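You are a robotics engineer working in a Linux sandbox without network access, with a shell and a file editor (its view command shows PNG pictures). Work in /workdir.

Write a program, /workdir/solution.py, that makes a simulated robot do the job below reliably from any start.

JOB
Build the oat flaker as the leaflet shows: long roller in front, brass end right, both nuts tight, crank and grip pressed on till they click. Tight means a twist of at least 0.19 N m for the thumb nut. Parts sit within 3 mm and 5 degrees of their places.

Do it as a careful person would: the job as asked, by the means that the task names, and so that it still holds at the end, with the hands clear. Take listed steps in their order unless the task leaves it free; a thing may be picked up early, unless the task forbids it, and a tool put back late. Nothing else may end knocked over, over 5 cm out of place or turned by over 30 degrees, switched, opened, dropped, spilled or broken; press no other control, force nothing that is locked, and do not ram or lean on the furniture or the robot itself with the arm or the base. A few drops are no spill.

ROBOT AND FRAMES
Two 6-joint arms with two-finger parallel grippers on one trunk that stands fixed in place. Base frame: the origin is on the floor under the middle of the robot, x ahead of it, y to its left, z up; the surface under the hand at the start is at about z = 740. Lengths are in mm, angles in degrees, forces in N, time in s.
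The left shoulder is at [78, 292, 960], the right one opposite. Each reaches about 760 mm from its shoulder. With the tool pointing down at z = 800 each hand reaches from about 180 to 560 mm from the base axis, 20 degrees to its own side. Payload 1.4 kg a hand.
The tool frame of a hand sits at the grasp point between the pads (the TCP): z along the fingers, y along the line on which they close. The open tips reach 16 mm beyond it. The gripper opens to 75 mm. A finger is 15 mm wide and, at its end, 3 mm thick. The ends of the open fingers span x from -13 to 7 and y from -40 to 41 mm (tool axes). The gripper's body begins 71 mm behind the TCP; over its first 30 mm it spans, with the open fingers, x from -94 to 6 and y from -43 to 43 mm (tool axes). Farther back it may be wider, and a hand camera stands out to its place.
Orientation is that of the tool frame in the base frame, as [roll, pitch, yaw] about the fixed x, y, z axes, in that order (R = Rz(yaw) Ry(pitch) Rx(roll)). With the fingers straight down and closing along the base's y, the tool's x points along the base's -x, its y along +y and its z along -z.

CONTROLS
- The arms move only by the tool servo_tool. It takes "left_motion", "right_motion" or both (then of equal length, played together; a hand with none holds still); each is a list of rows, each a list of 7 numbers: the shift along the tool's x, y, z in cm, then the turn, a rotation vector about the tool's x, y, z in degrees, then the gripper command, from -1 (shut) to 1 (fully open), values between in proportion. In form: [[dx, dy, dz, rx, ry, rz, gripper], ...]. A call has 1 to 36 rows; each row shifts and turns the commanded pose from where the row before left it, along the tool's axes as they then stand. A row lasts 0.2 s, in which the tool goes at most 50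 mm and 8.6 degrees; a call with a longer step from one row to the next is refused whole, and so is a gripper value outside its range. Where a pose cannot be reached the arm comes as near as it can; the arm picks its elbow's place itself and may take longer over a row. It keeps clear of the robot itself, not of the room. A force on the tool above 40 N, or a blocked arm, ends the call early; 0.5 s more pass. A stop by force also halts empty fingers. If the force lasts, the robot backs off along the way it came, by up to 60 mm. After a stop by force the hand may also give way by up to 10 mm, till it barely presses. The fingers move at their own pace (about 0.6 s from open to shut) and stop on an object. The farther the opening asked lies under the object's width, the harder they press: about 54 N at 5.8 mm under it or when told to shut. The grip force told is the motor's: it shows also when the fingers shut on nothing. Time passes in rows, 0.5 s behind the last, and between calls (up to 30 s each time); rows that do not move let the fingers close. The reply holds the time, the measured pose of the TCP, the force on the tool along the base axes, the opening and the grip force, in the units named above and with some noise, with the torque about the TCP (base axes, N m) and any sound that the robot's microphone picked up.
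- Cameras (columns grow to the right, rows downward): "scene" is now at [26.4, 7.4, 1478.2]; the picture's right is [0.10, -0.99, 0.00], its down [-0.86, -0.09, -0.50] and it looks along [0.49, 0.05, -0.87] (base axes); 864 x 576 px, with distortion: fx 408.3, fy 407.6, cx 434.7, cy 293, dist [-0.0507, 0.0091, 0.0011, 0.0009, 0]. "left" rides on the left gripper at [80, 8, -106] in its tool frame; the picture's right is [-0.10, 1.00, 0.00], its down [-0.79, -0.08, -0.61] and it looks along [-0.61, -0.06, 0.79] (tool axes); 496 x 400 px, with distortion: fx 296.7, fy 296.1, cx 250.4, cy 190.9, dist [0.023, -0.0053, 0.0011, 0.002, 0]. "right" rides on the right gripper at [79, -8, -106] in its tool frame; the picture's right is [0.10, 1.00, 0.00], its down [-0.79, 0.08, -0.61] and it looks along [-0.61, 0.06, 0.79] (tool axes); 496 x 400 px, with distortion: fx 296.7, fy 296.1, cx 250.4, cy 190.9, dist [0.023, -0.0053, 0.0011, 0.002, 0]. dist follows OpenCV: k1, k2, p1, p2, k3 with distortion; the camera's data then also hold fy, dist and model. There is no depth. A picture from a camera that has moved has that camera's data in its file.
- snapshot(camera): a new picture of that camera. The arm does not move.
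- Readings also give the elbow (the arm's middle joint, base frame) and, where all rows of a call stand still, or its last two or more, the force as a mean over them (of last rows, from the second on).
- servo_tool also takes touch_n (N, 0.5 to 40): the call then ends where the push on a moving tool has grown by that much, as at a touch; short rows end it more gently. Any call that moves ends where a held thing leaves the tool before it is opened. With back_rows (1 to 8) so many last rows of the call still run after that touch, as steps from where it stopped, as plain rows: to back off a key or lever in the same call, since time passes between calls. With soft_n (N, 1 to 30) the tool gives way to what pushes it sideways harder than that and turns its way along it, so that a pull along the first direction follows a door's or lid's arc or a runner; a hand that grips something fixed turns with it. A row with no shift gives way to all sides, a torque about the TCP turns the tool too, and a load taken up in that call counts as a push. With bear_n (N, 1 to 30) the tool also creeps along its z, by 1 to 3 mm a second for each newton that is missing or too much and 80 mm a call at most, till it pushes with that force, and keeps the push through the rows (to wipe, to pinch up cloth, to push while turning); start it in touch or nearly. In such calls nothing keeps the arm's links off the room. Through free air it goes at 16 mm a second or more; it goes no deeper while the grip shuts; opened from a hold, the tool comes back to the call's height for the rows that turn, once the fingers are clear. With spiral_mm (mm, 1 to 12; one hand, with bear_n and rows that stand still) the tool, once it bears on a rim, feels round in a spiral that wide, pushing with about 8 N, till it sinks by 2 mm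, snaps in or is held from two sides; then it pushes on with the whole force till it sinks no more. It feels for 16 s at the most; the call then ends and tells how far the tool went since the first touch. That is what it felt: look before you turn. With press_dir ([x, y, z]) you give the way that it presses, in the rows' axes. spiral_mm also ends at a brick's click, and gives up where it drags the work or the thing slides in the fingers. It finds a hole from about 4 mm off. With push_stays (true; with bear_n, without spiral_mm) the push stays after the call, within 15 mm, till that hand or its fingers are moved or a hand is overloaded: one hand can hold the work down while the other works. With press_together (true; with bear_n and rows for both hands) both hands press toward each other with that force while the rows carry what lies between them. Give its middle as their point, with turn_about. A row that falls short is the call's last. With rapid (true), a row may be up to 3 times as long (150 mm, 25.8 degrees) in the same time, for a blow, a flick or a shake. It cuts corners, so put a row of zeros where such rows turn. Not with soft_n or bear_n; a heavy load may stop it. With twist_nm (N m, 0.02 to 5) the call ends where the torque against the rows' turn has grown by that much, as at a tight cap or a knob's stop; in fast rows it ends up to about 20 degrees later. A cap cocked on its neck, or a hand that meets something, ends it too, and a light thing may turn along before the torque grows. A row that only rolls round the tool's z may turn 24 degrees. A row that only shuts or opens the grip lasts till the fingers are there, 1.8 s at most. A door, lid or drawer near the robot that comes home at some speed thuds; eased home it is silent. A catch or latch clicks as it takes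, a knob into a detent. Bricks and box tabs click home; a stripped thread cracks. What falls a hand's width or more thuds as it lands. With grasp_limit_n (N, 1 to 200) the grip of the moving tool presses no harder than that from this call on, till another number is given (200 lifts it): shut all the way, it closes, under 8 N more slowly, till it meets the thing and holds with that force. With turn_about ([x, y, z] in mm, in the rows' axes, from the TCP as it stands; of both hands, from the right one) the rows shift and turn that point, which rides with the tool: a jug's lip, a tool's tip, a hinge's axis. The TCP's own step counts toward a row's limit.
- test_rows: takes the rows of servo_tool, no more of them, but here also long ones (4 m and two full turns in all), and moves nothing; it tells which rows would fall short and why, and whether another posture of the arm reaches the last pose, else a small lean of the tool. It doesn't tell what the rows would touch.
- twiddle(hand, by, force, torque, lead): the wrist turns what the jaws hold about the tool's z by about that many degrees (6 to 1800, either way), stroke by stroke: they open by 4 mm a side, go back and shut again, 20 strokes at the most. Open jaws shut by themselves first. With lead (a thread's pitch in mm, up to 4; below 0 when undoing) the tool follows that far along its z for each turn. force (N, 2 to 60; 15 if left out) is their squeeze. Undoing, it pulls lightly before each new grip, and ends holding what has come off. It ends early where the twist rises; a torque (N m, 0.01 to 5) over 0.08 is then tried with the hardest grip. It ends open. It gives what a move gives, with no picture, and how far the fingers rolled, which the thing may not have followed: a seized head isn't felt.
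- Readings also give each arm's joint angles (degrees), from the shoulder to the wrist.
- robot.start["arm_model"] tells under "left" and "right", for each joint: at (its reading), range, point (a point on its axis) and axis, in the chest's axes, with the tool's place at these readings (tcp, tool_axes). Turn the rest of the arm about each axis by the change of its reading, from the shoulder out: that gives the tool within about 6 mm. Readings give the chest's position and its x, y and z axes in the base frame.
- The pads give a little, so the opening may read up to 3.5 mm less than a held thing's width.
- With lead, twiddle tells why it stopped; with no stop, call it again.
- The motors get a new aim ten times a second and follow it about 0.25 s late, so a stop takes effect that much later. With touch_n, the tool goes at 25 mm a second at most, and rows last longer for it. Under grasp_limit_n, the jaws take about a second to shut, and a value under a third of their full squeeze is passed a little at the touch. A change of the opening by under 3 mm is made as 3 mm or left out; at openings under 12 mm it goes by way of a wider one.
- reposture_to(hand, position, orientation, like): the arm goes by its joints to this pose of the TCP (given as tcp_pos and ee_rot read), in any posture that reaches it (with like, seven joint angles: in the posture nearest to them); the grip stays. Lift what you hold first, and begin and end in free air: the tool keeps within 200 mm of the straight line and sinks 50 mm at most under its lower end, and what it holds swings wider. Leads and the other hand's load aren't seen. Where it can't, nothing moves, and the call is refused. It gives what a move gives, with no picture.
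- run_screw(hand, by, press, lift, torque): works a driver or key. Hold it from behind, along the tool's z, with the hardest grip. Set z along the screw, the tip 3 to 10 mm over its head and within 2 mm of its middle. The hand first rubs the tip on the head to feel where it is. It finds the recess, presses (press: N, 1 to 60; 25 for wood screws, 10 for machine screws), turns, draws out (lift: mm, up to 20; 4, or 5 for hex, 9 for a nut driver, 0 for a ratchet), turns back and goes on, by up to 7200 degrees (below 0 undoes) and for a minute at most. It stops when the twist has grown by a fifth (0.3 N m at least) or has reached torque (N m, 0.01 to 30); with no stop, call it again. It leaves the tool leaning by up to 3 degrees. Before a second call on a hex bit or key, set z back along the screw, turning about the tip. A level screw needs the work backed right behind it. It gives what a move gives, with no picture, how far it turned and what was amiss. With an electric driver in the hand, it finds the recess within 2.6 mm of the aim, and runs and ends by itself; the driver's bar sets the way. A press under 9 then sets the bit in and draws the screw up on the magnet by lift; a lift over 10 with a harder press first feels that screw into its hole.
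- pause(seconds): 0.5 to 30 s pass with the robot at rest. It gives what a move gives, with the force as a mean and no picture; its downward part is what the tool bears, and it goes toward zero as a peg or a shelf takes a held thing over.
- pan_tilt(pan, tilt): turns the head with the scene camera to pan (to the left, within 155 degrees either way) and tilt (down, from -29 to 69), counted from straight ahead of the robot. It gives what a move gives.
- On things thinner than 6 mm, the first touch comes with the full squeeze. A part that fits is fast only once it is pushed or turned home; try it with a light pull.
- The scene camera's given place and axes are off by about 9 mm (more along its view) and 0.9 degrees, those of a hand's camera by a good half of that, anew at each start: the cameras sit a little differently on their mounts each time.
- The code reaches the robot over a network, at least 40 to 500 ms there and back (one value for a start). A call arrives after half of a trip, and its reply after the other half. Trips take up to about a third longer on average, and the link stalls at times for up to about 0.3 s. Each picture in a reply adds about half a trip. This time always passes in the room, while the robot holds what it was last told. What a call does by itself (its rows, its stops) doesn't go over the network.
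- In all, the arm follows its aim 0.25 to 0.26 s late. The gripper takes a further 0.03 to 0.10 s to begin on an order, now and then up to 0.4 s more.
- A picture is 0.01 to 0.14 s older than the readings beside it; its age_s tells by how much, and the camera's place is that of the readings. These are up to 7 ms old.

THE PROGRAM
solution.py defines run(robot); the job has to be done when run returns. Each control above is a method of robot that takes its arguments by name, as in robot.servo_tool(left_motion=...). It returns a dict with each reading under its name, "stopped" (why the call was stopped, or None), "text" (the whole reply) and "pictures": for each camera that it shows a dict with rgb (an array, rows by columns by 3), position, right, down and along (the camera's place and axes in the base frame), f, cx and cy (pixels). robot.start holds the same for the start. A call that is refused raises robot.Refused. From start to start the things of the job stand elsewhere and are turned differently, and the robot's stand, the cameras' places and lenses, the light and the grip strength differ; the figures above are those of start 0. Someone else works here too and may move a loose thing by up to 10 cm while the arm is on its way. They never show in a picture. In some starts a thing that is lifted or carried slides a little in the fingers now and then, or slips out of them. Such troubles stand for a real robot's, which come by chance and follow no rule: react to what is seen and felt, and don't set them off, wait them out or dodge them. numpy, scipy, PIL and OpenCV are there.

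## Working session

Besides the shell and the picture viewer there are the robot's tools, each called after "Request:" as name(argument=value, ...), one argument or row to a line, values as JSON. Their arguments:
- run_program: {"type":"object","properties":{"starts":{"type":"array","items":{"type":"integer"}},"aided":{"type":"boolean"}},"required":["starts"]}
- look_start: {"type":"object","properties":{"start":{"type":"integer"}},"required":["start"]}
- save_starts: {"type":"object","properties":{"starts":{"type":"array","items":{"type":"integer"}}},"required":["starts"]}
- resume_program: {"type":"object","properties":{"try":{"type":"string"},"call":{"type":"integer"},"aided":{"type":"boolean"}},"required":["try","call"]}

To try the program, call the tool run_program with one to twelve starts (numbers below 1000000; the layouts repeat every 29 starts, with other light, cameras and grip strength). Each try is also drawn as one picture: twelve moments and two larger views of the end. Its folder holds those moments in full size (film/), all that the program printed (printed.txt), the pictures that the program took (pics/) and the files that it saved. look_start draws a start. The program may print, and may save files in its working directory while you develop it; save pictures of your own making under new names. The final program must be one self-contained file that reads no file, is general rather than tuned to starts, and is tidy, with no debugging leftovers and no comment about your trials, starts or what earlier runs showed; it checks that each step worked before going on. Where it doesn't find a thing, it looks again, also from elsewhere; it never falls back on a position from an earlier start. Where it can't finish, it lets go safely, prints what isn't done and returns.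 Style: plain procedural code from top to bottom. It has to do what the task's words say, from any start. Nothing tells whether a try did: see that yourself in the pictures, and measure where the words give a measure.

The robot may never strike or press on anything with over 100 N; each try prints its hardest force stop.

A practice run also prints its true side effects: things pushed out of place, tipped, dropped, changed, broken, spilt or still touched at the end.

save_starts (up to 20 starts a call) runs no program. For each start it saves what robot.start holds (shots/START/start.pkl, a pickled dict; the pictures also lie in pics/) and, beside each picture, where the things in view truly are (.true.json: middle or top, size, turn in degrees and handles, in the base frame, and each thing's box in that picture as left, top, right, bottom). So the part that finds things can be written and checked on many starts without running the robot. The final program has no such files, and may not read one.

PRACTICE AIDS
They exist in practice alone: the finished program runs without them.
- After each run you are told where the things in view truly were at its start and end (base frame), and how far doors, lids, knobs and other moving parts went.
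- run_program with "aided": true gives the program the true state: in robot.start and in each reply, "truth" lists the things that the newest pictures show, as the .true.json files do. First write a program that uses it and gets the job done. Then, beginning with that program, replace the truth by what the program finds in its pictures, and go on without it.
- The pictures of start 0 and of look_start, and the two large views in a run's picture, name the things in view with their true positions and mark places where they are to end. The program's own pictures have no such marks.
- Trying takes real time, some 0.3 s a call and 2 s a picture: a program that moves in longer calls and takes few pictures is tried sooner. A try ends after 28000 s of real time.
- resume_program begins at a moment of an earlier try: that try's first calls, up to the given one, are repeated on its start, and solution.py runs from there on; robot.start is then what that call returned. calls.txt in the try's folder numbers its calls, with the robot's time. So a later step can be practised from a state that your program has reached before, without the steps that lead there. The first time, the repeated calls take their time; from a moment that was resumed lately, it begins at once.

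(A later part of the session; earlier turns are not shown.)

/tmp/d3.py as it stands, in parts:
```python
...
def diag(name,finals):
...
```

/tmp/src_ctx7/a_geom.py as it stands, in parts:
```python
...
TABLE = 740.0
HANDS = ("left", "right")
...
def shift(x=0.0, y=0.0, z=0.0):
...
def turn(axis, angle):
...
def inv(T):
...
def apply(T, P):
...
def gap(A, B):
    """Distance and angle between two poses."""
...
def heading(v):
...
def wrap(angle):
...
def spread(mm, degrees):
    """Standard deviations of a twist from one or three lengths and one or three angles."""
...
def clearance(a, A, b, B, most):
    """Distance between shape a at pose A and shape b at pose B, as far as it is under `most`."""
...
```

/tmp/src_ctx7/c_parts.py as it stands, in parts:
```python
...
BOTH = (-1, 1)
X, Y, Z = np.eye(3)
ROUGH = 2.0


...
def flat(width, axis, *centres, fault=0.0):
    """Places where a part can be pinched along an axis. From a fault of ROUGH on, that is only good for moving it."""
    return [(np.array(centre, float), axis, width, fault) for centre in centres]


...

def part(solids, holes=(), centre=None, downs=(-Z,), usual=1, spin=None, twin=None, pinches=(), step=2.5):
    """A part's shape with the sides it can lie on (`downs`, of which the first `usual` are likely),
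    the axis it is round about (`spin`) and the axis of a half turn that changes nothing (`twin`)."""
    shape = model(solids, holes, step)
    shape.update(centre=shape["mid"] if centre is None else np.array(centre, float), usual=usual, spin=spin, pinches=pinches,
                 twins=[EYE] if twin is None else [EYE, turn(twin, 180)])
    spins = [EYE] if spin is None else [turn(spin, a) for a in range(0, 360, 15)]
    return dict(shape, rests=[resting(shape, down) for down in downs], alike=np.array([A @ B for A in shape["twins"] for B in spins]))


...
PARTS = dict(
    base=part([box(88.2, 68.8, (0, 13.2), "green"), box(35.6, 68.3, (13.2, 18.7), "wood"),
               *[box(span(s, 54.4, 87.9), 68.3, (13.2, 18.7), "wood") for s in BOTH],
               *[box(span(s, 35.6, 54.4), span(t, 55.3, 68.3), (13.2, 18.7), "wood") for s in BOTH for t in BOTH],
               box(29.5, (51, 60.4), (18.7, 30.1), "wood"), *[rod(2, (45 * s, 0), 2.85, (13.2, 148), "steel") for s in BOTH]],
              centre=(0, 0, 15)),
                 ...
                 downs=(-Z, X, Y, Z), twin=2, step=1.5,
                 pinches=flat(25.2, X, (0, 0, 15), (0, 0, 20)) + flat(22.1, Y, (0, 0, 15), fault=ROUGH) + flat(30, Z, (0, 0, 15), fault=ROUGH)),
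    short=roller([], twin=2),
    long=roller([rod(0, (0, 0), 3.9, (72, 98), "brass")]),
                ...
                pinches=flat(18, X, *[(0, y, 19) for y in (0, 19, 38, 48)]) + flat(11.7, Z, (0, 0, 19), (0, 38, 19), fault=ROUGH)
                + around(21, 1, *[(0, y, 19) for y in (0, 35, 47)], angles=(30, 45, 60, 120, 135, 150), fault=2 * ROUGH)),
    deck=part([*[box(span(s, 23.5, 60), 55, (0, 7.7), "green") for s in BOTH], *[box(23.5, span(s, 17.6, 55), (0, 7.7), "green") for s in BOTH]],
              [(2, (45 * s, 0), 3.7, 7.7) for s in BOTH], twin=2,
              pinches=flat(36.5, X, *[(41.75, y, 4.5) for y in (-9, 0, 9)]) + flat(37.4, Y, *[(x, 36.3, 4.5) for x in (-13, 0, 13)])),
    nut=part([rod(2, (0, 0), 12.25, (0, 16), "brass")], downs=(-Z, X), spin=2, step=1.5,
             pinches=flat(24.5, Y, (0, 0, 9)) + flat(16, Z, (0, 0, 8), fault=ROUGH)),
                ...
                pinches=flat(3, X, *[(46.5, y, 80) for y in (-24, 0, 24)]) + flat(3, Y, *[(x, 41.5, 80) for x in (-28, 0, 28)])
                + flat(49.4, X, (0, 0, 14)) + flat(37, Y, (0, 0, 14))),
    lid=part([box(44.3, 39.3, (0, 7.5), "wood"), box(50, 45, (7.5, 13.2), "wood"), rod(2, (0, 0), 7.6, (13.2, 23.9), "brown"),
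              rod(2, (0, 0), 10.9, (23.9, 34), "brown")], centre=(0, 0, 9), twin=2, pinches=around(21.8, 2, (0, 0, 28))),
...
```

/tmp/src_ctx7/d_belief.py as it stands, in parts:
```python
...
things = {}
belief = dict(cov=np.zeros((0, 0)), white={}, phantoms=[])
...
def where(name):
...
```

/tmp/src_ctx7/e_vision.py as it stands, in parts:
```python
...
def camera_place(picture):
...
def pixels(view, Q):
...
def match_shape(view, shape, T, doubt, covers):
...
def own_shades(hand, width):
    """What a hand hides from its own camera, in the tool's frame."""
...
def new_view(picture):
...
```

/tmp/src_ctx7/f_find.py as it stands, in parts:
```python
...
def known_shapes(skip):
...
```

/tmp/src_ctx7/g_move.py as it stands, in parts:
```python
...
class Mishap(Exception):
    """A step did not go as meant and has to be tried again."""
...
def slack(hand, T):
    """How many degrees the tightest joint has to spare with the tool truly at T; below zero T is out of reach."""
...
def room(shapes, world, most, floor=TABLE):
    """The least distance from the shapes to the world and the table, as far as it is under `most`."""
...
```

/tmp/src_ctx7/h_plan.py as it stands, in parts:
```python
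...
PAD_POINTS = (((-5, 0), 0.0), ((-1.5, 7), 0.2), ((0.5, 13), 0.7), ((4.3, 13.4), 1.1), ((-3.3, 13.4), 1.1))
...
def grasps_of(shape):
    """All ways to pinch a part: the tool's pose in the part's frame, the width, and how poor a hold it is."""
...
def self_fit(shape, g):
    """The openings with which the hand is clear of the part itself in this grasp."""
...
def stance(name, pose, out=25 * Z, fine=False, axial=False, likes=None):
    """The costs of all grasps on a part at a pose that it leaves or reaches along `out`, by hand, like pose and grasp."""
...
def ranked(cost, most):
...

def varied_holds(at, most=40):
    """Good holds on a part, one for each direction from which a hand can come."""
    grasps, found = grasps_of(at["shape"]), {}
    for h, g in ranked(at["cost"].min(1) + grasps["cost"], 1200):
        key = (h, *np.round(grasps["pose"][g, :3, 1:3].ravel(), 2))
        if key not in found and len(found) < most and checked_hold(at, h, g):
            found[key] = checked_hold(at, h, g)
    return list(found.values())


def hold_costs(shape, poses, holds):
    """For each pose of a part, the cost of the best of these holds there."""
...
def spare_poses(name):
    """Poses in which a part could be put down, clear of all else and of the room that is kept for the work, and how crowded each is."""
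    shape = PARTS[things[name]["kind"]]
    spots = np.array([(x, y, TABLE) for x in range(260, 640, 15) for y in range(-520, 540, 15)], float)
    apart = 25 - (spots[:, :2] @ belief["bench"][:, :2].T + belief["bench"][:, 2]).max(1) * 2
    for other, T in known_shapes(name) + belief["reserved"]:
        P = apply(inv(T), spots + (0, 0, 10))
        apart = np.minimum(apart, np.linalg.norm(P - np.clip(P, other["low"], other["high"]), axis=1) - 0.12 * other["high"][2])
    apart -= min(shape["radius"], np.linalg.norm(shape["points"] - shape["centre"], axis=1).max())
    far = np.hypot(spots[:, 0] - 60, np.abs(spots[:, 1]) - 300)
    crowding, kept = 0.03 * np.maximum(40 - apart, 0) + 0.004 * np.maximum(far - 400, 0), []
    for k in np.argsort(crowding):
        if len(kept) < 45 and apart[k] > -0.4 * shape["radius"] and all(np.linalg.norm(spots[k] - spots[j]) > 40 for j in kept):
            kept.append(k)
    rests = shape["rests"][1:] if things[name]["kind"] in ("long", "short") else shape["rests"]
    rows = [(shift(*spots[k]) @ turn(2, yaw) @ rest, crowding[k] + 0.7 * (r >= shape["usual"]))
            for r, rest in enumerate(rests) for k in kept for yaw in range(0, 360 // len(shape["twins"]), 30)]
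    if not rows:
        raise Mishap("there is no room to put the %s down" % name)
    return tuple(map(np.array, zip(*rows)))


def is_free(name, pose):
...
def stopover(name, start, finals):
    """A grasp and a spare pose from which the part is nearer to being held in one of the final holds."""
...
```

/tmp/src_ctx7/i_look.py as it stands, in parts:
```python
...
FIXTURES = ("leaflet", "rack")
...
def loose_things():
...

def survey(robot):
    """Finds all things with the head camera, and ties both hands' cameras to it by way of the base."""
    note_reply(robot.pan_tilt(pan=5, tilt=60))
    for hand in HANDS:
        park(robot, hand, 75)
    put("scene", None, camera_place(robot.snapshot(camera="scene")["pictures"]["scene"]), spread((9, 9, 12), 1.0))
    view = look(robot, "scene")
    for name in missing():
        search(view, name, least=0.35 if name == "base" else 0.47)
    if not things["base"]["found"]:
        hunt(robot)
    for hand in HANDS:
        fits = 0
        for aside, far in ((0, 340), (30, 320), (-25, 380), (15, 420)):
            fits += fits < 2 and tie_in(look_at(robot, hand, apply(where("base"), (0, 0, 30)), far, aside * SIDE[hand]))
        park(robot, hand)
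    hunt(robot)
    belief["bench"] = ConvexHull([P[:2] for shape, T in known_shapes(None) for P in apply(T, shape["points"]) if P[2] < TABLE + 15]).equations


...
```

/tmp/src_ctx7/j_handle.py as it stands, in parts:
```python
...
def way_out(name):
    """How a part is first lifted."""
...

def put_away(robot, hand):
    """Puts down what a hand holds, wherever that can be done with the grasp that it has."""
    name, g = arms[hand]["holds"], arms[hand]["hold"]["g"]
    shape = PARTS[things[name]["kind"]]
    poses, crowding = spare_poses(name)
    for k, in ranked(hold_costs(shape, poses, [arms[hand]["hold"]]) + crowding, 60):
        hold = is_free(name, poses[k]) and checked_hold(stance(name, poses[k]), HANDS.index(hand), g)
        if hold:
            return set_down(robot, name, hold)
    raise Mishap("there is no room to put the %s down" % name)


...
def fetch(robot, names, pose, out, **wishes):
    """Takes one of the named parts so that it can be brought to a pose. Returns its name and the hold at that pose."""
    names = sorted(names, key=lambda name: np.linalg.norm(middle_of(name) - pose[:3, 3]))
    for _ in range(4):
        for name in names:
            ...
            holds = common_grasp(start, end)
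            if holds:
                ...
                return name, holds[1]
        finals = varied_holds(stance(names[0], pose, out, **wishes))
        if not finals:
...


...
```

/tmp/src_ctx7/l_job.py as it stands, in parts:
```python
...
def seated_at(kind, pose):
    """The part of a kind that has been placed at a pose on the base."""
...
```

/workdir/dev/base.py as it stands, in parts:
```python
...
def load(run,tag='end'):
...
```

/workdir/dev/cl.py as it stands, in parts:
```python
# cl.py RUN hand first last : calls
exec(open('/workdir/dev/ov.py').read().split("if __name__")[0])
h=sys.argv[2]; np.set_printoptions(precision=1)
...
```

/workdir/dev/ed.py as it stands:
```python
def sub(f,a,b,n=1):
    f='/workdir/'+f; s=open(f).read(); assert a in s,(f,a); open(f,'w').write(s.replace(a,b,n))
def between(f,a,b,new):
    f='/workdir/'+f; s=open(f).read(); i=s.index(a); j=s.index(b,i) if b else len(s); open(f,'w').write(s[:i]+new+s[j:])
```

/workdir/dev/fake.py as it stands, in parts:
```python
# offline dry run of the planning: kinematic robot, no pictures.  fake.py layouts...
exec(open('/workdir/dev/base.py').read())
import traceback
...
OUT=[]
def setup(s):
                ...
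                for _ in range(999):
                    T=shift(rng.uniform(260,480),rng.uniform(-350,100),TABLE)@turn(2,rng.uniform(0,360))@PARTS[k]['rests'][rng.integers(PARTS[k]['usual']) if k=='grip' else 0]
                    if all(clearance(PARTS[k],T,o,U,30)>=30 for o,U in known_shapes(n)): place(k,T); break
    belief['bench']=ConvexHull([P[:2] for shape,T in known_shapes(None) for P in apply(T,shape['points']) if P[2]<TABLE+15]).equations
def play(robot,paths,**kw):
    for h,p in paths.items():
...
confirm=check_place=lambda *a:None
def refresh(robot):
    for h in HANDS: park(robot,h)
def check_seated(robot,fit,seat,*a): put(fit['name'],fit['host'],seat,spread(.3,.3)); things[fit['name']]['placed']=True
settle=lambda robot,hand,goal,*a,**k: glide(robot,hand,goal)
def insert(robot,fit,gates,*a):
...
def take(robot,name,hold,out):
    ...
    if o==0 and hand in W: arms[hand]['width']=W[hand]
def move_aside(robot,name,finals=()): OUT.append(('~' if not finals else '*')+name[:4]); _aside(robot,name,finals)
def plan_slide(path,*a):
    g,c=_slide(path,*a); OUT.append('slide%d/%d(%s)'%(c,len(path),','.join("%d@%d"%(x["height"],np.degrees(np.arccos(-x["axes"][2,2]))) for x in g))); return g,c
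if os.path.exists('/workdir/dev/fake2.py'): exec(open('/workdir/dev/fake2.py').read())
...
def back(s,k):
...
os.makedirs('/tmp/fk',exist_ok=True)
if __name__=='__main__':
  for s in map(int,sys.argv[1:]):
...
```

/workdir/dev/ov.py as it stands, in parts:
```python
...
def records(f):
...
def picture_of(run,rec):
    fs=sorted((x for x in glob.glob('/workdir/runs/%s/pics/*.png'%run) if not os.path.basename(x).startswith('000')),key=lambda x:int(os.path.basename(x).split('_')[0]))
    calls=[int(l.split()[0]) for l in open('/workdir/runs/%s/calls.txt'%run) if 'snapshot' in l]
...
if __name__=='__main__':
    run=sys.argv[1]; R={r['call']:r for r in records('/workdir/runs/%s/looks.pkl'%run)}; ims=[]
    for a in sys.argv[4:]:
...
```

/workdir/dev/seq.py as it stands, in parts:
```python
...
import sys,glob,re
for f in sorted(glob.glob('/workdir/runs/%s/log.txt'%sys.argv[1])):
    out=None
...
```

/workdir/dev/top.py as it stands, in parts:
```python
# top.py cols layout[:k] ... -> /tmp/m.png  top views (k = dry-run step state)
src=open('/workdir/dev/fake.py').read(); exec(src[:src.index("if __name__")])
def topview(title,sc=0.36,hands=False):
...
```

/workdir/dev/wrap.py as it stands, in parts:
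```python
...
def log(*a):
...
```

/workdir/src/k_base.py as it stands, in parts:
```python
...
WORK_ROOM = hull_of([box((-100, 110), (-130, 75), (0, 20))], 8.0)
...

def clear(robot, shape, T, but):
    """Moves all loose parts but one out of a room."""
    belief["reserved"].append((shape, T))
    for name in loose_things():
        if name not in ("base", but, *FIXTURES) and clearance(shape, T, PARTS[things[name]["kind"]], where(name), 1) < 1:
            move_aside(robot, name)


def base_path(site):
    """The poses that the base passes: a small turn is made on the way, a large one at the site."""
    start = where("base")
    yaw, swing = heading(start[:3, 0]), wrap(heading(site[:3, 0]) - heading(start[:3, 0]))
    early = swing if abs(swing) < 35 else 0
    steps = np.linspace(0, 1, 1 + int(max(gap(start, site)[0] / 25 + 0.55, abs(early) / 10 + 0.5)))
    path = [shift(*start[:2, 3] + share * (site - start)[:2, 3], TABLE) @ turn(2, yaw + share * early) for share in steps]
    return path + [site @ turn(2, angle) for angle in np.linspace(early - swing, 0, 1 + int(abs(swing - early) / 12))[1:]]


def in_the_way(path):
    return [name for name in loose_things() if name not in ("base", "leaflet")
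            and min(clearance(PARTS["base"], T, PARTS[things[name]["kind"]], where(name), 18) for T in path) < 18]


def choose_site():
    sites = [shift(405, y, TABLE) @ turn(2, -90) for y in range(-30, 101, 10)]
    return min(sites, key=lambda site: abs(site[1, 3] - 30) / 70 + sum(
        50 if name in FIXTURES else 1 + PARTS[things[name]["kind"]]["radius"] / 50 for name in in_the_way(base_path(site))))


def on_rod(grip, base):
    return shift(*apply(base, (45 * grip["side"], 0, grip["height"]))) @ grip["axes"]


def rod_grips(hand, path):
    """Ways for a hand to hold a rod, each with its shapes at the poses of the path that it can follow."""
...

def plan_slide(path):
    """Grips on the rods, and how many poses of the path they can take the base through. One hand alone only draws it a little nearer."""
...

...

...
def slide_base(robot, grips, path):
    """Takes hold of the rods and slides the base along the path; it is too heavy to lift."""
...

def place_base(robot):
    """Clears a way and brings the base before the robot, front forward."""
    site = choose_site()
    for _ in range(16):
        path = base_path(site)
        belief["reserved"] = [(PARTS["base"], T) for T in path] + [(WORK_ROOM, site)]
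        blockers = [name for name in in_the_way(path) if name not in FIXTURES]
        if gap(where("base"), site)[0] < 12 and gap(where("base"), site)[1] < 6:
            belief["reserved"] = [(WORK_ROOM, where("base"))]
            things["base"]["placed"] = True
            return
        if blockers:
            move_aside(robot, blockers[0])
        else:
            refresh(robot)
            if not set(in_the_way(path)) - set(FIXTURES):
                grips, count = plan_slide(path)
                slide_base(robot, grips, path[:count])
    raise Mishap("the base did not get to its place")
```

View /tmp/m.png

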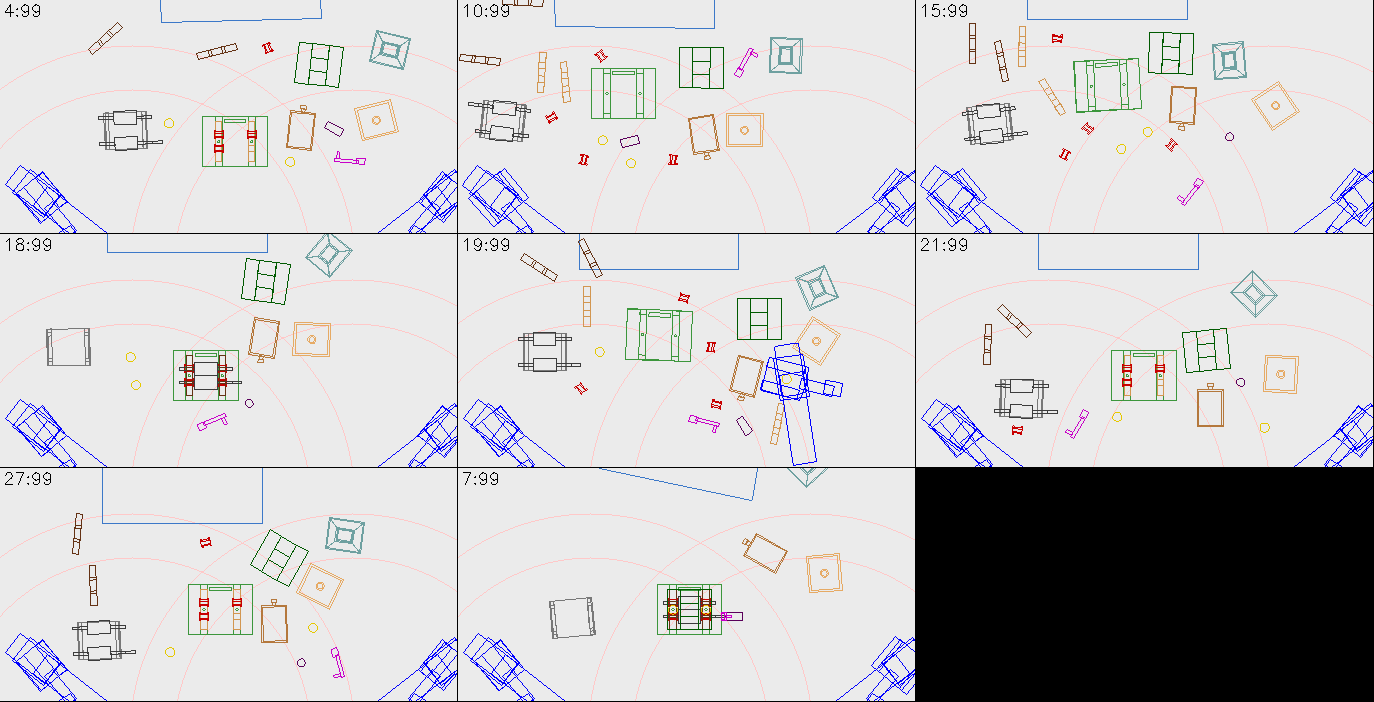

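```bash
cd /workdir && export OMP_NUM_THREADS=1 OPENBLAS_NUM_THREADS=1; cat > /tmp/t.py <<'E'
src=open('/workdir/dev/fake.py').read(); exec(src[:src.index("if __name__")])
def d(h,shape): 
    T=h['pose']@grasps_of(shape)['pose'][h['g']]; return '%s f%.0f t%.0f'%(h['hand'][0],grasps_of(shape)['fault'][h['g']],np.degrees(np.arccos(min(1,-T[2,2]))))
for s,n in ((21,'bearing 2'),(27,'bearing 1'),(4,'bearing 4'),(10,'deck'),(15,'deck')):
    back(s,99); at=stance(n,where(n),way_out(n)); shape=at['shape']; firsts=varied_holds(at)
    finals=varied_holds(stance(n,seated_at('cheek',shift(45))and where(seated_at('cheek',shift(45)))@shift(0,-18.6,75.4),52*Z,fine=True)) if n!='deck' else []
    poses,crowd=spare_poses(n); put_=hold_costs(shape,poses,firsts); tk=hold_costs(shape,poses,finals) if finals else 0*put_
    ok=np.isfinite(put_+tk)
    print(s,'firsts',[d(h,shape) for h in firsts][:8],'finals',[d(h,shape) for h in finals][:8],'put',np.isfinite(put_).sum(),'take',np.isfinite(tk).sum(),'both',ok.sum(),'free',sum(is_free(n,p) for p in poses[ok][:100]))
    print('   spots',sorted({(int(p[0,3]//5*5),int(p[1,3]//5*5)) for p in poses[:540:6]})[:50] if n=='deck' else '')
E
python3 /tmp/t.py
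```

```text
21 firsts ['l f0 t0', 'l f0 t0', 'l f2 t30', 'l f2 t30', 'l f2 t15', 'l f2 t15', 'l f2 t0', 'l f2 t0'] finals ['r f0 t30', 'r f0 t30', 'l f0 t30', 'l f0 t30', 'r f0 t45', 'r f0 t45', 'l f0 t45', 'l f0 t45'] put 208 take 79 both 0 free 0
   spots 
27 firsts ['l f2 t30', 'l f2 t30', 'l f2 t45', 'l f2 t45'] finals ['l f0 t30', 'l f0 t30', 'r f0 t30', 'r f0 t30', 'r f0 t45', 'r f0 t45', 'l f0 t45', 'l f0 t45'] put 234 take 112 both 0 free 0
   spots 
4 firsts ['r f2 t45', 'r f2 t45'] finals ['r f0 t30', 'r f0 t30', 'l f0 t30', 'l f0 t30', 'l f0 t45', 'l f0 t45', 'r f0 t15', 'r f0 t15'] put 138 take 29 both 0 free 0
   spots 
10 firsts ['r f0 t30', 'l f0 t30', 'r f0 t45'] finals [] put 26 take 26 both 26 free 0
   spots [(395, 395), (425, 350), (530, -205), (605, -25), (620, 20)]
15 firsts ['l f0 t45'] finals [] put 27 take 27 both 27 free 1
   spots [(350, -160), (380, -130), (425, 305), (500, -175), (560, 500), (635, -55)]/tmp/t.py:7: RuntimeWarning: invalid value encountered in multiply
  poses,crowd=spare_poses(n); put_=hold_costs(shape,poses,firsts); tk=hold_costs(shape,poses,finals) if finals else 0*put_
```

```bash
cd /workdir && export OMP_NUM_THREADS=1 OPENBLAS_NUM_THREADS=1; cat > /tmp/t.py <<'E'
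exec(open('/workdir/dev/base.py').read())
ims=[]
for s in range(29):
    st=pickle.load(open('/workdir/shots/%d/start.pkl'%s,'rb')); p=st['pictures']['scene']; v=new_view(p); back=inv(camera_place(p))
    xs,ys=np.meshgrid(np.arange(1000,0,-7.),np.arange(850,-850,-7.),indexing='ij')
    Q=apply(back,np.stack([xs,ys,xs*0+740],-1).reshape(-1,3)); uv=pixels(v,Q).reshape(*xs.shape,2).astype(np.float32)
    im=cv2.remap(p['rgb'][:,:,::-1],uv[...,0],uv[...,1],1)
    f=lambda x,y:(int((850-y)/7),int((1000-x)/7))
    cv2.rectangle(im,f(700,560),f(240,-500),(255,0,255),1); cv2.putText(im,str(s),(2,14),0,.5,(0,255,255),1); ims.append(im)
ims.append(ims[0]*0); cv2.imwrite('/tmp/m.png',np.vstack([np.hstack(ims[i:i+5]) for i in range(0,30,5)]))
E
python3 /tmp/t.py
```

```text
(no output)
```

View /tmp/m.png

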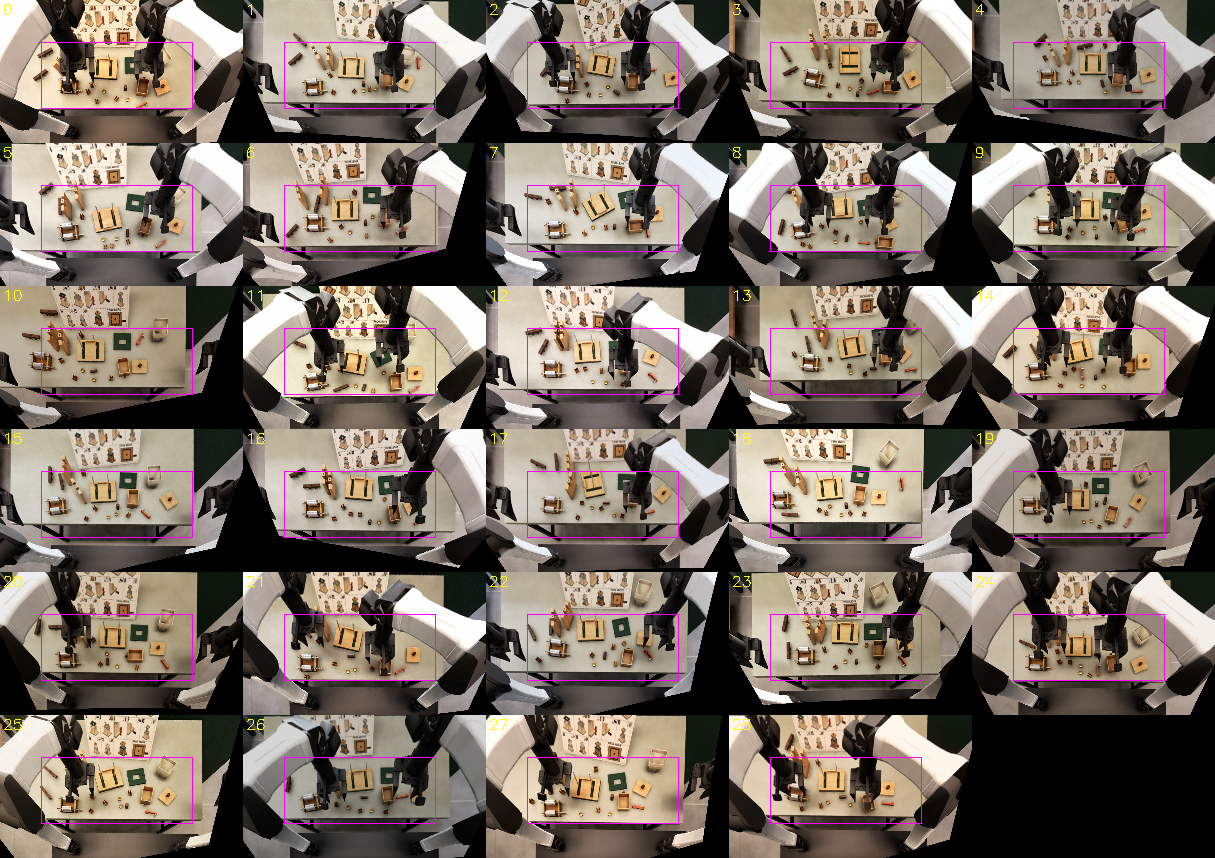

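```bash
cd /workdir && cat > /tmp/e.py <<'E'
exec(open('/workdir/dev/ed.py').read())
f='src/i_look.py'
between(f,'''    belief["bench"] = ConvexHull''','\n\n\ndef refresh','''    note_bench()''')
sub(f,'def survey(robot):','''def note_bench():
    """Notes the bounds within which there must be table, given that it is about square to the robot and all things lie on it."""
    feet = np.array([P[:2] for shape, T in known_shapes(None) for P in apply(T, shape["points"]) if P[2] < TABLE + 15])
    normals = np.array([turn(2, side + slant)[:2, 0] for side in range(0, 360, 90) for slant in (-6, 0, 6)])
    belief["bench"] = np.c_[normals, -(feet @ normals.T).max(0)]


def survey(robot):''')
f='src/h_plan.py'
sub(f,'def varied_holds(at, most=40):','def varied_holds(at, most=60):')
sub(f,'''"""Good holds on a part, one for each direction from which a hand can come."""''','''"""Good holds on a part, for each direction from which a hand can come a deep one and a shallow one."""''')
sub(f,'''key = (h, *np.round(grasps["pose"][g, :3, 1:3].ravel(), 2))''','''key = (h, g % len(PAD_POINTS) < 2, *np.round(grasps["pose"][g, :3, 1:3].ravel(), 2))''')
sub(f,'''len(kept) < 45 and apart[k] > -0.4 * shape["radius"] and all(np.linalg.norm(spots[k] - spots[j]) > 40 for j in kept)''',
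 '''len(kept) < 70 and apart[k] > -0.25 * shape["radius"] and all(np.linalg.norm(spots[k] - spots[j]) > 28 + apart[k] / 2 for j in kept)''')
sub(f,'''    spots = np.array([(x, y, TABLE) for x in range(260, 640, 15) for y in range(-520, 540, 15)], float)''','''    spots = np.array([(x, y, TABLE) for x in range(260, 640, 12) for y in range(-560, 620, 12)], float)''')
f='src/c_parts.py'
sub(f,'''def part(solids''','''def askew(width, axis, *centres, angle=22):
    """Pinches that meet a part at an angle, so that it turns as the fingers shut."""
    return [pinch for side in BOTH for pinch in flat(width, apply(turn(2, side * angle), axis), *centres, fault=LOOSE)]


def part(solids''')
sub(f,'ROUGH = 2.0\n','ROUGH, LOOSE = 2.0, 4.0\n')
sub(f,'fault=2 * ROUGH','fault=LOOSE')
sub(f,'From a fault of ROUGH on, that is only good for moving it."""','From a fault of ROUGH on, that is only good for moving it;\n    from LOOSE on, the part shifts in the fingers."""')
sub(f,'''flat(30, Z, (0, 0, 15), fault=ROUGH)),''','''flat(30, Z, (0, 0, 15), fault=ROUGH)
                 + askew(33, X, (0, 0, 15), angle=30) + askew(33, Y, (0, 0, 15), angle=30)),''')
sub(f,'''for x in (-13, 0, 13)])),''','''for x in (-13, 0, 13)])
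              + askew(45, X, (41.75, 0, 4.5)) + askew(46, Y, (0, 36.3, 4.5))),''')
sub(f,'''+ flat(49.4, X, (0, 0, 14)) + flat(37, Y, (0, 0, 14))),''','''+ flat(49.4, X, (0, 0, 14)) + flat(37, Y, (0, 0, 14))
                + askew(10, X, (46.5, -15, 82), (46.5, 15, 82)) + askew(10, Y, (-20, 41.5, 82), (20, 41.5, 82))),''')
f='src/j_handle.py'
between(f,'def move_aside(','def put_away','''def move_aside(robot, names, finals=()):
    """Puts the first of these parts that can be moved down elsewhere; with final holds given, so that it comes nearer to being
    held in one of them. Returns whether there was one."""
    for name in names:
        start = stance(name, where(name), way_out(name))
        holds = stopover(name, start, finals)
        if holds:
            take(robot, name, holds[0], start["out"])
            set_down(robot, name, holds[1])
            return True
    return False


''')
between(f,'''        finals = varied_holds(stance(names[0]''','\n\n\n# ---','''        if not move_aside(robot, names, varied_holds(end)):
            break
    raise Mishap("the %s cannot be held as needed" % names[0])''')
f='src/k_base.py'
between(f,'def clear(','def on_rod','''def clear(robot, shape, T, but):
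    """Moves all loose parts but one out of a room."""
    belief["reserved"].append((shape, T))
    for name in in_the_way(shape, [T], 1):
        if name not in (but, *FIXTURES):
            move_aside(robot, [name])


def in_the_way(shape, poses, berth):
    return [name for name in loose_things() if name not in ("base", "leaflet")
            and min(clearance(shape, T, PARTS[things[name]["kind"]], where(name), berth) for T in poses) < berth]


def base_path(site, bend):
    """The poses that the base passes: it comes nearer first and, with a bend, goes sideways late. A small turn is made on the way,
    a large one at the site."""
    start = where("base")
    yaw, swing = heading(start[:3, 0]), wrap(heading(site[:3, 0]) - heading(start[:3, 0]))
    early = swing if abs(swing) < 35 else 0
    steps = np.linspace(0, 1, 1 + int(max(gap(start, site)[0] / 25 + 0.55, abs(early) / 10 + 0.5)))
    path = [shift(*start[:2, 3] + share ** np.array([1 / bend, bend]) * (site - start)[:2, 3], TABLE) @ turn(2, yaw + share * early) for share in steps]
    return path + [site @ turn(2, angle) for angle in np.linspace(early - swing, 0, 1 + int(abs(swing - early) / 12))[1:]]


def choose_site():
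    """The place for the base and the bend of its way there with the least to clear away."""
    def cost(site, bend):
        return abs(site[1, 3] - 50) / 70 + bend / 2 + sum(50 if name in FIXTURES else 1 + PARTS[things[name]["kind"]]["radius"] / 50
                                                          for name in in_the_way(PARTS["base"], base_path(site, bend), 18))

    return min(((shift(405, y, TABLE) @ turn(2, -90), bend) for y in range(-20, 101, 10) for bend in (1, 1.5)), key=lambda way: cost(*way))


''')
between(f,'def place_base(',None,'''def place_base(robot):
    """Clears a way and brings the base before the robot, front forward."""
    site, bend = choose_site()
    for _ in range(20):
        if gap(where("base"), site)[0] < 12 and gap(where("base"), site)[1] < 6:
            belief["reserved"] = [(WORK_ROOM, where("base"))]
            things["base"]["placed"] = True
            return
        path = base_path(site, bend)
        belief["reserved"] = [(PARTS["base"], T) for T in path] + [(WORK_ROOM, site)]
        blockers = set(in_the_way(PARTS["base"], path, 18))
        if not move_aside(robot, sorted(blockers - set(FIXTURES))):
            refresh(robot)
            if blockers.issuperset(in_the_way(PARTS["base"], path, 18)):
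                grips, count = plan_slide(path)
                slide_base(robot, grips, path[:count])
    raise Mishap("the base did not get to its place")
''')
f='dev/fake.py'
between(f,"    belief['bench']=","def play(","    note_bench()\n")
between(f,"def move_aside(","def plan_slide","""_sd=set_down
def set_down(robot,name,hold): OUT.append('~'+name[:4]+'%d'%grasps_of(PARTS[things[name]['kind']])['fault'][hold['g']]); _sd(robot,name,hold)
""")
sub(f,"rng.uniform(260,480)","rng.uniform(320,480)")
sub(f,"'slide%d/%d(%s)'","'S%d/%d(%s)'")
E
python3 /tmp/e.py; export OMP_NUM_THREADS=1 OPENBLAS_NUM_THREADS=1; (python3 dev/fake.py 4 10 15 18 & python3 dev/fake.py 19 21 27 7; wait) 2>&1 | cut -c1-260 | sed 's/(65@48,65@48)//'
```

```text
19 23s/5 ~bear4 ~nut 0 ~nut 0 S5/5 l29 r29 l29 l14 l15 r29 l21 l59 l45 ~keep4 l30 r30 l0 l0 ~box0 r15 r29 r59 r44 r0
4 26s/6 ~grip0 ~nut 0 ~nut 0 S6/6 l29 l44 l29 l29 l29 ~bear2 r29 l21 l59 l45 ~keep4 l30 r30 l0 ~nut 0 r0 ~box0 ~grip0 r15 r29 r60 r30 ~box0 r0
21 18s/7 ~bear0 ~grip0 ~nut 0 S6/6 l29 l44 l14 r29 l30 l0 l21 l60 l30 l30 r30 l0 l0 ~box0 ~cran0 r30 r44 r30 r45 l14
27 24s/5 ~bear0 ~deck0 ~grip0 S6/6 l29 l29 l14 l29 l0 ~bear2 l30 l21 l45 l15 l45 r29 l0 r0 ~box0 ~lid0 ~cran0 r15 r45 r30 r44 ~box0 l0
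10 62s/49 ~bear0 ~box0 ~grip0 ~nut 0 ~nut 0 S9/9 l29 l44 l15 l44 l15 l29 l21 l61 ~keep4 l15 ~keep4 l45 r30 l0 l0 ~lid0 r30 l45 r44 l30 l60
7 28s/11 ~bear0 ~bear0 ~grip0 ~nut 0 S13/19(85@62,105@50) S7/7(65@48,85@62) l29 l44 l0 l29 l29 r30 l21 l60 l45 ~keep4 l45 r30 l0 r0 ~box0 r15 r45 
   FAIL 16 hopper: the hopper cannot be held as needed
15 22s/5 ~bear0 ~nut 0 ~nut 0 S7/7(105@50,65@48) l29 l44 l15 r29 l15 l44 l21 l60 l30 l45 ~deck4 l30 l0 ~nut 0 l0 ~box0 ~grip0 r15 r44 r59 r45 ~box0 r29
18 16s/5 ~bear0 ~bear0 ~bear0 ~cran0 ~nut 0 S8/8 l29 l44 l15 l30 l15 r14 l21 l60 l15 ~keep4 l15 
   FAIL 11 deck: the deck cannot be held as needed
```

```bash
cd /workdir && export OMP_NUM_THREADS=1 OPENBLAS_NUM_THREADS=1; cat > /tmp/t.py <<'E'
src=open('/workdir/dev/fake.py').read(); exec(src[:src.index("if __name__")])
def d(h,shape): 
    T=h['pose']@grasps_of(shape)['pose'][h['g']]; return '%s f%.0f t%.0f s%.0f'%(h['hand'][0],grasps_of(shape)['fault'][h['g']],np.degrees(np.arccos(min(1,-T[2,2]))),slack(h['hand'],T))
back(18,99); n='deck'; at=stance(n,where(n),way_out(n)); print(np.isfinite(at['cost']).sum((1,2)),[d(h,at['shape']) for h in varied_holds(at)])
things['box']['found']=False; at=stance(n,where(n),way_out(n)); print([d(h,at['shape']) for h in varied_holds(at)])
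for dx in (0,-11):
    back(7,99); n='hopper'; things[n]['local'][0,3]+=dx; at=stance(n,where(n),way_out(n)); print(np.isfinite(at['cost']).sum((1,2)),[d(h,at['shape']) for h in varied_holds(at)])
    G=grasps_of(at['shape'])
    for h,v,g in ranked(at['cost'],12): T=at['tools'][v,g]; print('  ',h,G['fault'][g],G['pose'][g][:3,3],round(np.degrees(np.arccos(-T[2,2]))),slack(HANDS[h],T).round(1),self_fit(at['shape'],g))
    things['box']['found']=things['lid']['found']=False; at=stance(n,where(n),way_out(n)); print([d(h,at['shape']) for h in varied_holds(at)])
E
python3 /tmp/t.py
```

```text
[0 6] []
['r f0 t45 s29']
[ 0 16] []
   1 4.0 [-32.29  46.47  85.84] 60 20.5 []
   1 4.0 [-30.21  45.62  88.93] 60 18.9 []
   1 4.0 [-28.77  45.04  92.42] 60 17.7 []
   1 4.0 [ 51.47 -27.29  85.84] 60 17.0 []
   1 4.0 [-26.32  44.05  84.2 ] 60 16.1 []
   1 4.0 [ 50.62 -25.21  88.93] 60 15.3 []
   1 4.0 [ 50.04 -23.77  92.42] 60 14.0 []
   1 4.0 [-22.32  42.44  77.67] 60 13.0 []
   1 4.0 [ 49.05 -21.32  84.2 ] 60 12.4 []
   1 4.0 [ 47.44 -17.32  77.67] 60 9.0 []
   1 4.0 [-30.97  45.93  89.62] 75 38.7 []
   1 4.0 [ 50.93 -25.97  89.62] 75 36.1 []
[]
[ 0 24] []
   1 4.0 [-32.29  46.47  85.84] 60 27.6 []
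   1 4.0 [-30.21  45.62  88.93] 60 26.3 []
   1 4.0 [-28.77  45.04  92.42] 60 25.3 []
   1 4.0 [ 51.47 -27.29  85.84] 60 24.7 []
   1 4.0 [-26.32  44.05  84.2 ] 60 24.0 []
   1 4.0 [ 50.62 -25.21  88.93] 60 23.3 []
   1 4.0 [ 50.04 -23.77  92.42] 60 22.3 []
   1 4.0 [-22.32  42.44  77.67] 60 21.5 []
   1 4.0 [ 49.05 -21.32  84.2 ] 60 21.0 []
   1 4.0 [ 47.44 -17.32  77.67] 60 18.5 []
   1 4.0 [51.47  2.71 85.84] 60 10.3 []
   1 4.0 [50.62  4.79 88.93] 60 8.1 []
[]
```

```bash
cd /workdir && export OMP_NUM_THREADS=1 OPENBLAS_NUM_THREADS=1; cat > /tmp/e.py <<'E'
exec(open('/workdir/dev/ed.py').read())
sub('src/c_parts.py','askew(10, X, (46.5, -15, 82), (46.5, 15, 82)) + askew(10, Y, (-20, 41.5, 82), (20, 41.5, 82))','askew(18, X, (46.5, -8, 82), (46.5, 8, 82)) + askew(18, Y, (-12, 41.5, 82), (12, 41.5, 82))')
E
python3 /tmp/e.py; python3 /tmp/t.py | cut -c1-150 | grep -v "^   1 4.0.*\[\]$"
```

```text
[0 6] []
['r f0 t45 s29']
[ 0 17] ['r f4 t60 s13', 'r f4 t60 s10']
   1 4.0 [-20.77  45.04  92.42] 60 13.1 [np.float64(34.0), np.float64(28.0), np.float64(24.0)]
   1 4.0 [ 50.04 -16.77  92.42] 60 10.1 [np.float64(34.0), np.float64(28.0), np.float64(24.0)]
['r f4 t60 s13', 'r f4 t60 s10']
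[ 0 27] ['r f4 t60 s22', 'r f4 t60 s19']
   1 4.0 [-20.77  45.04  92.42] 60 21.6 [np.float64(34.0), np.float64(28.0), np.float64(24.0)]
   1 4.0 [ 50.04 -16.77  92.42] 60 19.2 [np.float64(34.0), np.float64(28.0), np.float64(24.0)]
['r f4 t60 s22', 'r f4 t60 s19']
```

```bash
cd /workdir && export OMP_NUM_THREADS=1 OPENBLAS_NUM_THREADS=1; sed -n '/^def fit_edges/,$p' src/e_vision.py; cat > dev/seat.py <<'E'
# seat.py RUNGLOB : quality of height hypotheses in the pictures of check_seated
src=open('/workdir/dev/ov.py').read(); exec(src[:src.index("if __name__")])
import re
for d in sorted(glob.glob('/workdir/runs/'+sys.argv[1])):
    run=os.path.basename(d); R={r['call']:r for r in records(d+'/looks.pkl')}; row=[]
    for l in open(d+'/log.txt'):
        m=re.match(r'\s*(\d+)\s+\d+\s+check_seated <(.*?)>',l)
        if not m or '->' in l: continue
        r=R.get(int(m[1])+1); n=m[2]
        if r is None or n not in r['things']: continue
        v=picture_of(run,r); h=r['rides']; k,T,_=r['things'][n]
        cov=[(s,inv(r['mount'])@U) for s,U in own_shades(h,r['width'][h])]+[(PARTS[kk],U) for nn,(kk,U,p) in r['things'].items() if nn!=n and apply(U,PARTS[kk]['mid'])[2]>-PARTS[kk]['radius']]
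        up=r['things']['base'][1][:3,2]
        q=[match_shape(v,PARTS[k],shift(*up*z)@T,np.diag(spread(.6,.7)**2),cov)['quality'] for z in (0,3,6,12)]
        row.append('%s %s'%(k[:3],'/'.join('%d'%(100*x) for x in q)))
    print(run[4:],' | '.join(row))
E
python3 dev/seat.py '020_*'
```

```text
def fit_edges(view, shape, T, expected, doubt, covers, widths=(3, 2, 1)):
    """Draws a shape onto the edges of the picture, held near its expected pose by the covariance `doubt`."""
    hold = np.linalg.inv(doubt + np.diag(spread(0.1, 0.05) ** 2))
    for width in widths:
        index, uv, normal, length = seen_edges(view, shape, T, covers)
        if length.sum() < 25:
            return dict(pose=T, quality=0.0, length=0.0)
        place, strength = edge_peaks(view, uv, normal, int(2.5 * width + 1))
        P, share, rows = shape["edge"][index, :3], np.minimum(length / 6, 1), np.arange(len(index))
        for narrow in (width, 0.8 * width, 0.65 * width):
            miss = place - ((pixels(view, apply(T, P)) - uv) * normal).sum(1)[:, None]
            match = strength * np.exp(-0.5 * (miss / narrow) ** 2)
            miss, match = miss[rows, match.argmax(1)], match.max(1)
            slope = edge_slope(view, T, P, normal)
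            weight = match * share / max(narrow, 0.7) ** 2
            info, pull = slope.T @ (slope * weight[:, None]), slope.T @ (weight * miss)
            step = np.linalg.solve(info + hold, pull - hold @ untwist(inv(expected) @ T))
            T = T @ twist(step)
    off = untwist(inv(expected) @ T)
    return dict(pose=T, quality=match @ share / share.sum(), length=length.sum(), info=info,
                pull=pull - info @ step + info @ off, strain=off @ hold @ off)


def edge_map(view, blur):
    """Edge strength for each of 12 directions of the normal, flattened."""
    if ("edges", blur) not in view:
        gx, gy = (cv2.Sobel(view["tone"], cv2.CV_32F, k, 1 - k, scale=1 / 8) for k in (1, 0))
        xx, yy, xy = (gx * gx).sum(2), (gy * gy).sum(2), (gx * gy).sum(2)
        layers = []
        for a in np.arange(12) * np.pi / 12:
            power = np.maximum(np.cos(a) ** 2 * xx + np.sin(a) ** 2 * yy + np.sin(2 * a) * xy, 0)
            layer = np.sqrt(power) / (np.sqrt(power) + 0.08) * (power / (xx + yy + 1e-9)) ** 4
            layer = cv2.dilate(layer.astype(np.float32), np.ones((2 * int(blur) - 1,) * 2, np.uint8))
            layers.append(cv2.GaussianBlur(layer, (0, 0), 0.8 * blur))
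        view["edges", blur] = np.array(layers)
    return view["edges", blur]


def thinned(weights, most):
    return np.searchsorted(np.cumsum(weights), (np.arange(most) + 0.5) / most * weights.sum())


def direction(normal):
    return np.round(np.arctan2(normal[:, 1], normal[:, 0]) * 12 / np.pi).astype(int) % 12


def look_up(maps, layer, uv):
    at = np.round(uv).astype(int)
    return maps[layer, np.clip(at[..., 1], 0, maps.shape[1] - 1), np.clip(at[..., 0], 0, maps.shape[2] - 1)]


def guesses(view, shape, T, doubt, covers, count=4):
    """The poses within the doubt about T whose edges match the picture best."""
    index, uv, normal, length = seen_edges(view, shape, T, covers)
    if length.sum() < 25:
        return []
    few = thinned(length, 120)
    P, normal = shape["edge"][index[few], :3], normal[few]
    root = np.linalg.cholesky(doubt + np.diag(spread(0.01, 0.01) ** 2))
    _, sizes, ways = np.linalg.svd(edge_slope(view, T, P, normal) @ root / np.sqrt(len(P)), full_matrices=False)
    if sizes[0] < 0.8:
        return [T]
    pitch = 1.5
    while np.prod(2 * np.floor(3.2 * sizes / pitch) + 1) > 30000:
        pitch *= 1.15
    grid = np.array(list(itertools.product(*[np.arange(-int(3.2 * s / pitch), int(3.2 * s / pitch) + 1) * pitch / s for s in sizes])))
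    grid = grid[(grid ** 2).sum(1) < 14]
    steps = grid @ ways @ root.T
    turned = np.cross(steps[:, None, 3:], P)
    Q = apply(T, P + steps[:, None, :3] + turned + np.cross(steps[:, None, 3:], turned) / 2)
    score = look_up(edge_map(view, 1 if pitch < 2.5 else 2 if pitch < 5 else 3), direction(normal), pixels(view, Q)).mean(1)
    score -= 0.002 * (grid ** 2).sum(1)
    found = []
    while len(found) < count and score.max() > 0:
        best = score.argmax()
        found.append(T @ twist(steps[best]))
        score[np.linalg.norm((grid - grid[best]) * sizes, axis=1) < 2 * pitch] = 0
    return found


def match_shape(view, shape, T, doubt, covers):
    fits = [fit_edges(view, shape, start, T, doubt, covers) for start in guesses(view, shape, T, doubt, covers)]
    return max(fits, key=lambda fit: fit["quality"] - 0.003 * fit.get("strain", 0), default=dict(quality=0.0, length=0.0))


def take_fit(fit, slope):
    """Feeds a fit into the filter; `slope` belongs to the pose that the fit was held to."""
    sizes, ways = np.linalg.eigh(fit["info"])
    root = (ways * np.sqrt(np.maximum(sizes, 1e-9))).T
    noise = 2 * np.eye(6) + root @ np.diag(spread(0.15, 0.1) ** 2) @ root.T
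    learn(root @ slope, np.linalg.solve(root.T, fit["pull"]), noise)


FINGER_OUTLINE = np.array([[4.43, 24.97, -60.0], [8.61, 23.29, -55.11], [7.74, 6.65, -12.86], [6.55, 2.5, 15.94],
                           [5.79, -0.03, 15.97], [-4.84, -0.03, 15.98], [-18.23, -0.11, 0.09],
                           [-36.24, 1.11, -19.99], [-54.53, 2.05, -41.99]])


def finger_edges(width):
    rows = []
    for side in (-1, 1):
        line = FINGER_OUTLINE * (1, side, 1) + (0, side * width / 2, 0)
        for a, b, n in zip(line, line[1:], (3, 14, 10, 2, 4, 5, 6, 6)):
            rows += [[*(a + (b - a) * (k + 0.5) / n), *(b - a) / np.linalg.norm(b - a), *[0] * 7, 3] for k in range(n)]
    return dict(edge=np.array(rows), mid=np.zeros(3), radius=0)


def find_mount(view, hand, width):
    """The place of a hand's camera, from the outline of the fingers in its picture."""
    fit = match_shape(view, finger_edges(width), inv(MOUNT[hand]), np.diag(spread((4, 4, 6), 0.3) ** 2), [])
    return inv(fit["pose"]) if fit["quality"] > 0.45 else None


FINGER_SHADES = {side: hull_of([solid([(x, side * y, z) for z, back, front, thick in cut for x in (back, front) for y in (-0.6, thick)])
                                for cut in (((17, -5.5, 7.3, 3.5), (-13, -31, 8.7, 7.7)),
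                                            ((-13, -31, 8.7, 7.7), (-55, -68, 9.5, 24.5), (-66, -94, 9.5, 26)))]) for side in (1, -1)}
RAIL_SHADE = hull_of([box((-20, 9.5), (-38, 27), (-80, -62))])
PALM_SHADE = hull_of([box((-94, -2), 48, (-110, -70))])


def own_shades(hand, width):
    """What a hand hides from its own camera, in the tool's frame."""
    rail = shift(y=width / 2) if hand == "left" else shift(y=11 - width / 2)
    return [(FINGER_SHADES[1], shift(y=width / 2)), (FINGER_SHADES[-1], shift(y=-width / 2)), (RAIL_SHADE, rail), (PALM_SHADE, EYE)]


def new_view(picture):
    return dict(picture, tone=cv2.GaussianBlur(np.log(picture["rgb"].astype(np.float32) + 30), (0, 0), 0.6))
start0 che 81/77/51/47 | che 77/74/59/62 | bea 77/67/49/40 | bea 80/68/62/49 | bea 75/67/49/47 | bea 75/63/47/51 | sho 62/61/36/32 | lon 71/62/44/33 | kee 87/83/72/64 | kee 78/77/59/64 | dec 86/86/55/36
start1 che 69/66/53/51 | che 66/71/73/61 | bea 78/59/53/49
start12 che 81/78/65/63 | che 82/76/71/72 | bea 77/73/58/54 | bea 81/73/58/52 | bea 81/64/62/56 | bea 78/67/63/56 | sho 64/60/37/31 | lon 72/57/44/33 | kee 66/64/54/59 | dec 80/79/36/26 | dec 78/77/38/32 | dec 82/82/44/38 | hop 62/62/42/22 | lid 59/57/35/22 | box 63/61/54/35
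start20 che 72/69/53/55 | che 89/84/76/79 | bea 75/70/58/46 | bea 70/65/55/49 | bea 79/64/59/55 | bea 75/63/58/60 | sho 66/64/42/32 | lon 74/75/41/44 | kee 72/61/41/44 | kee 74/66/47/41 | dec 85/84/43/35 | nut 62/69/62/28 | hop 57/46/39/38 | lid 17/18/17/15
start22 che 80/77/56/54 | che 81/72/52/53 | che 79/72/57/61 | bea 71/53/45/32 | bea 73/60/47/34 | bea 71/59/41/36 | bea 72/54/50/35
start23 che 83/75/56/52
start6 che 74/72/48/39 | che 77/72/52/41 | bea 79/74/49/38 | bea 72/67/53/45 | bea 79/71/57/48 | bea 77/74/56/49 | sho 69/67/44/44 | lon 69/66/37/43 | kee 81/77/67/44 | kee 81/77/67/50 | dec 80/80/37/35 | lid 19/15/6/7
start9 
```

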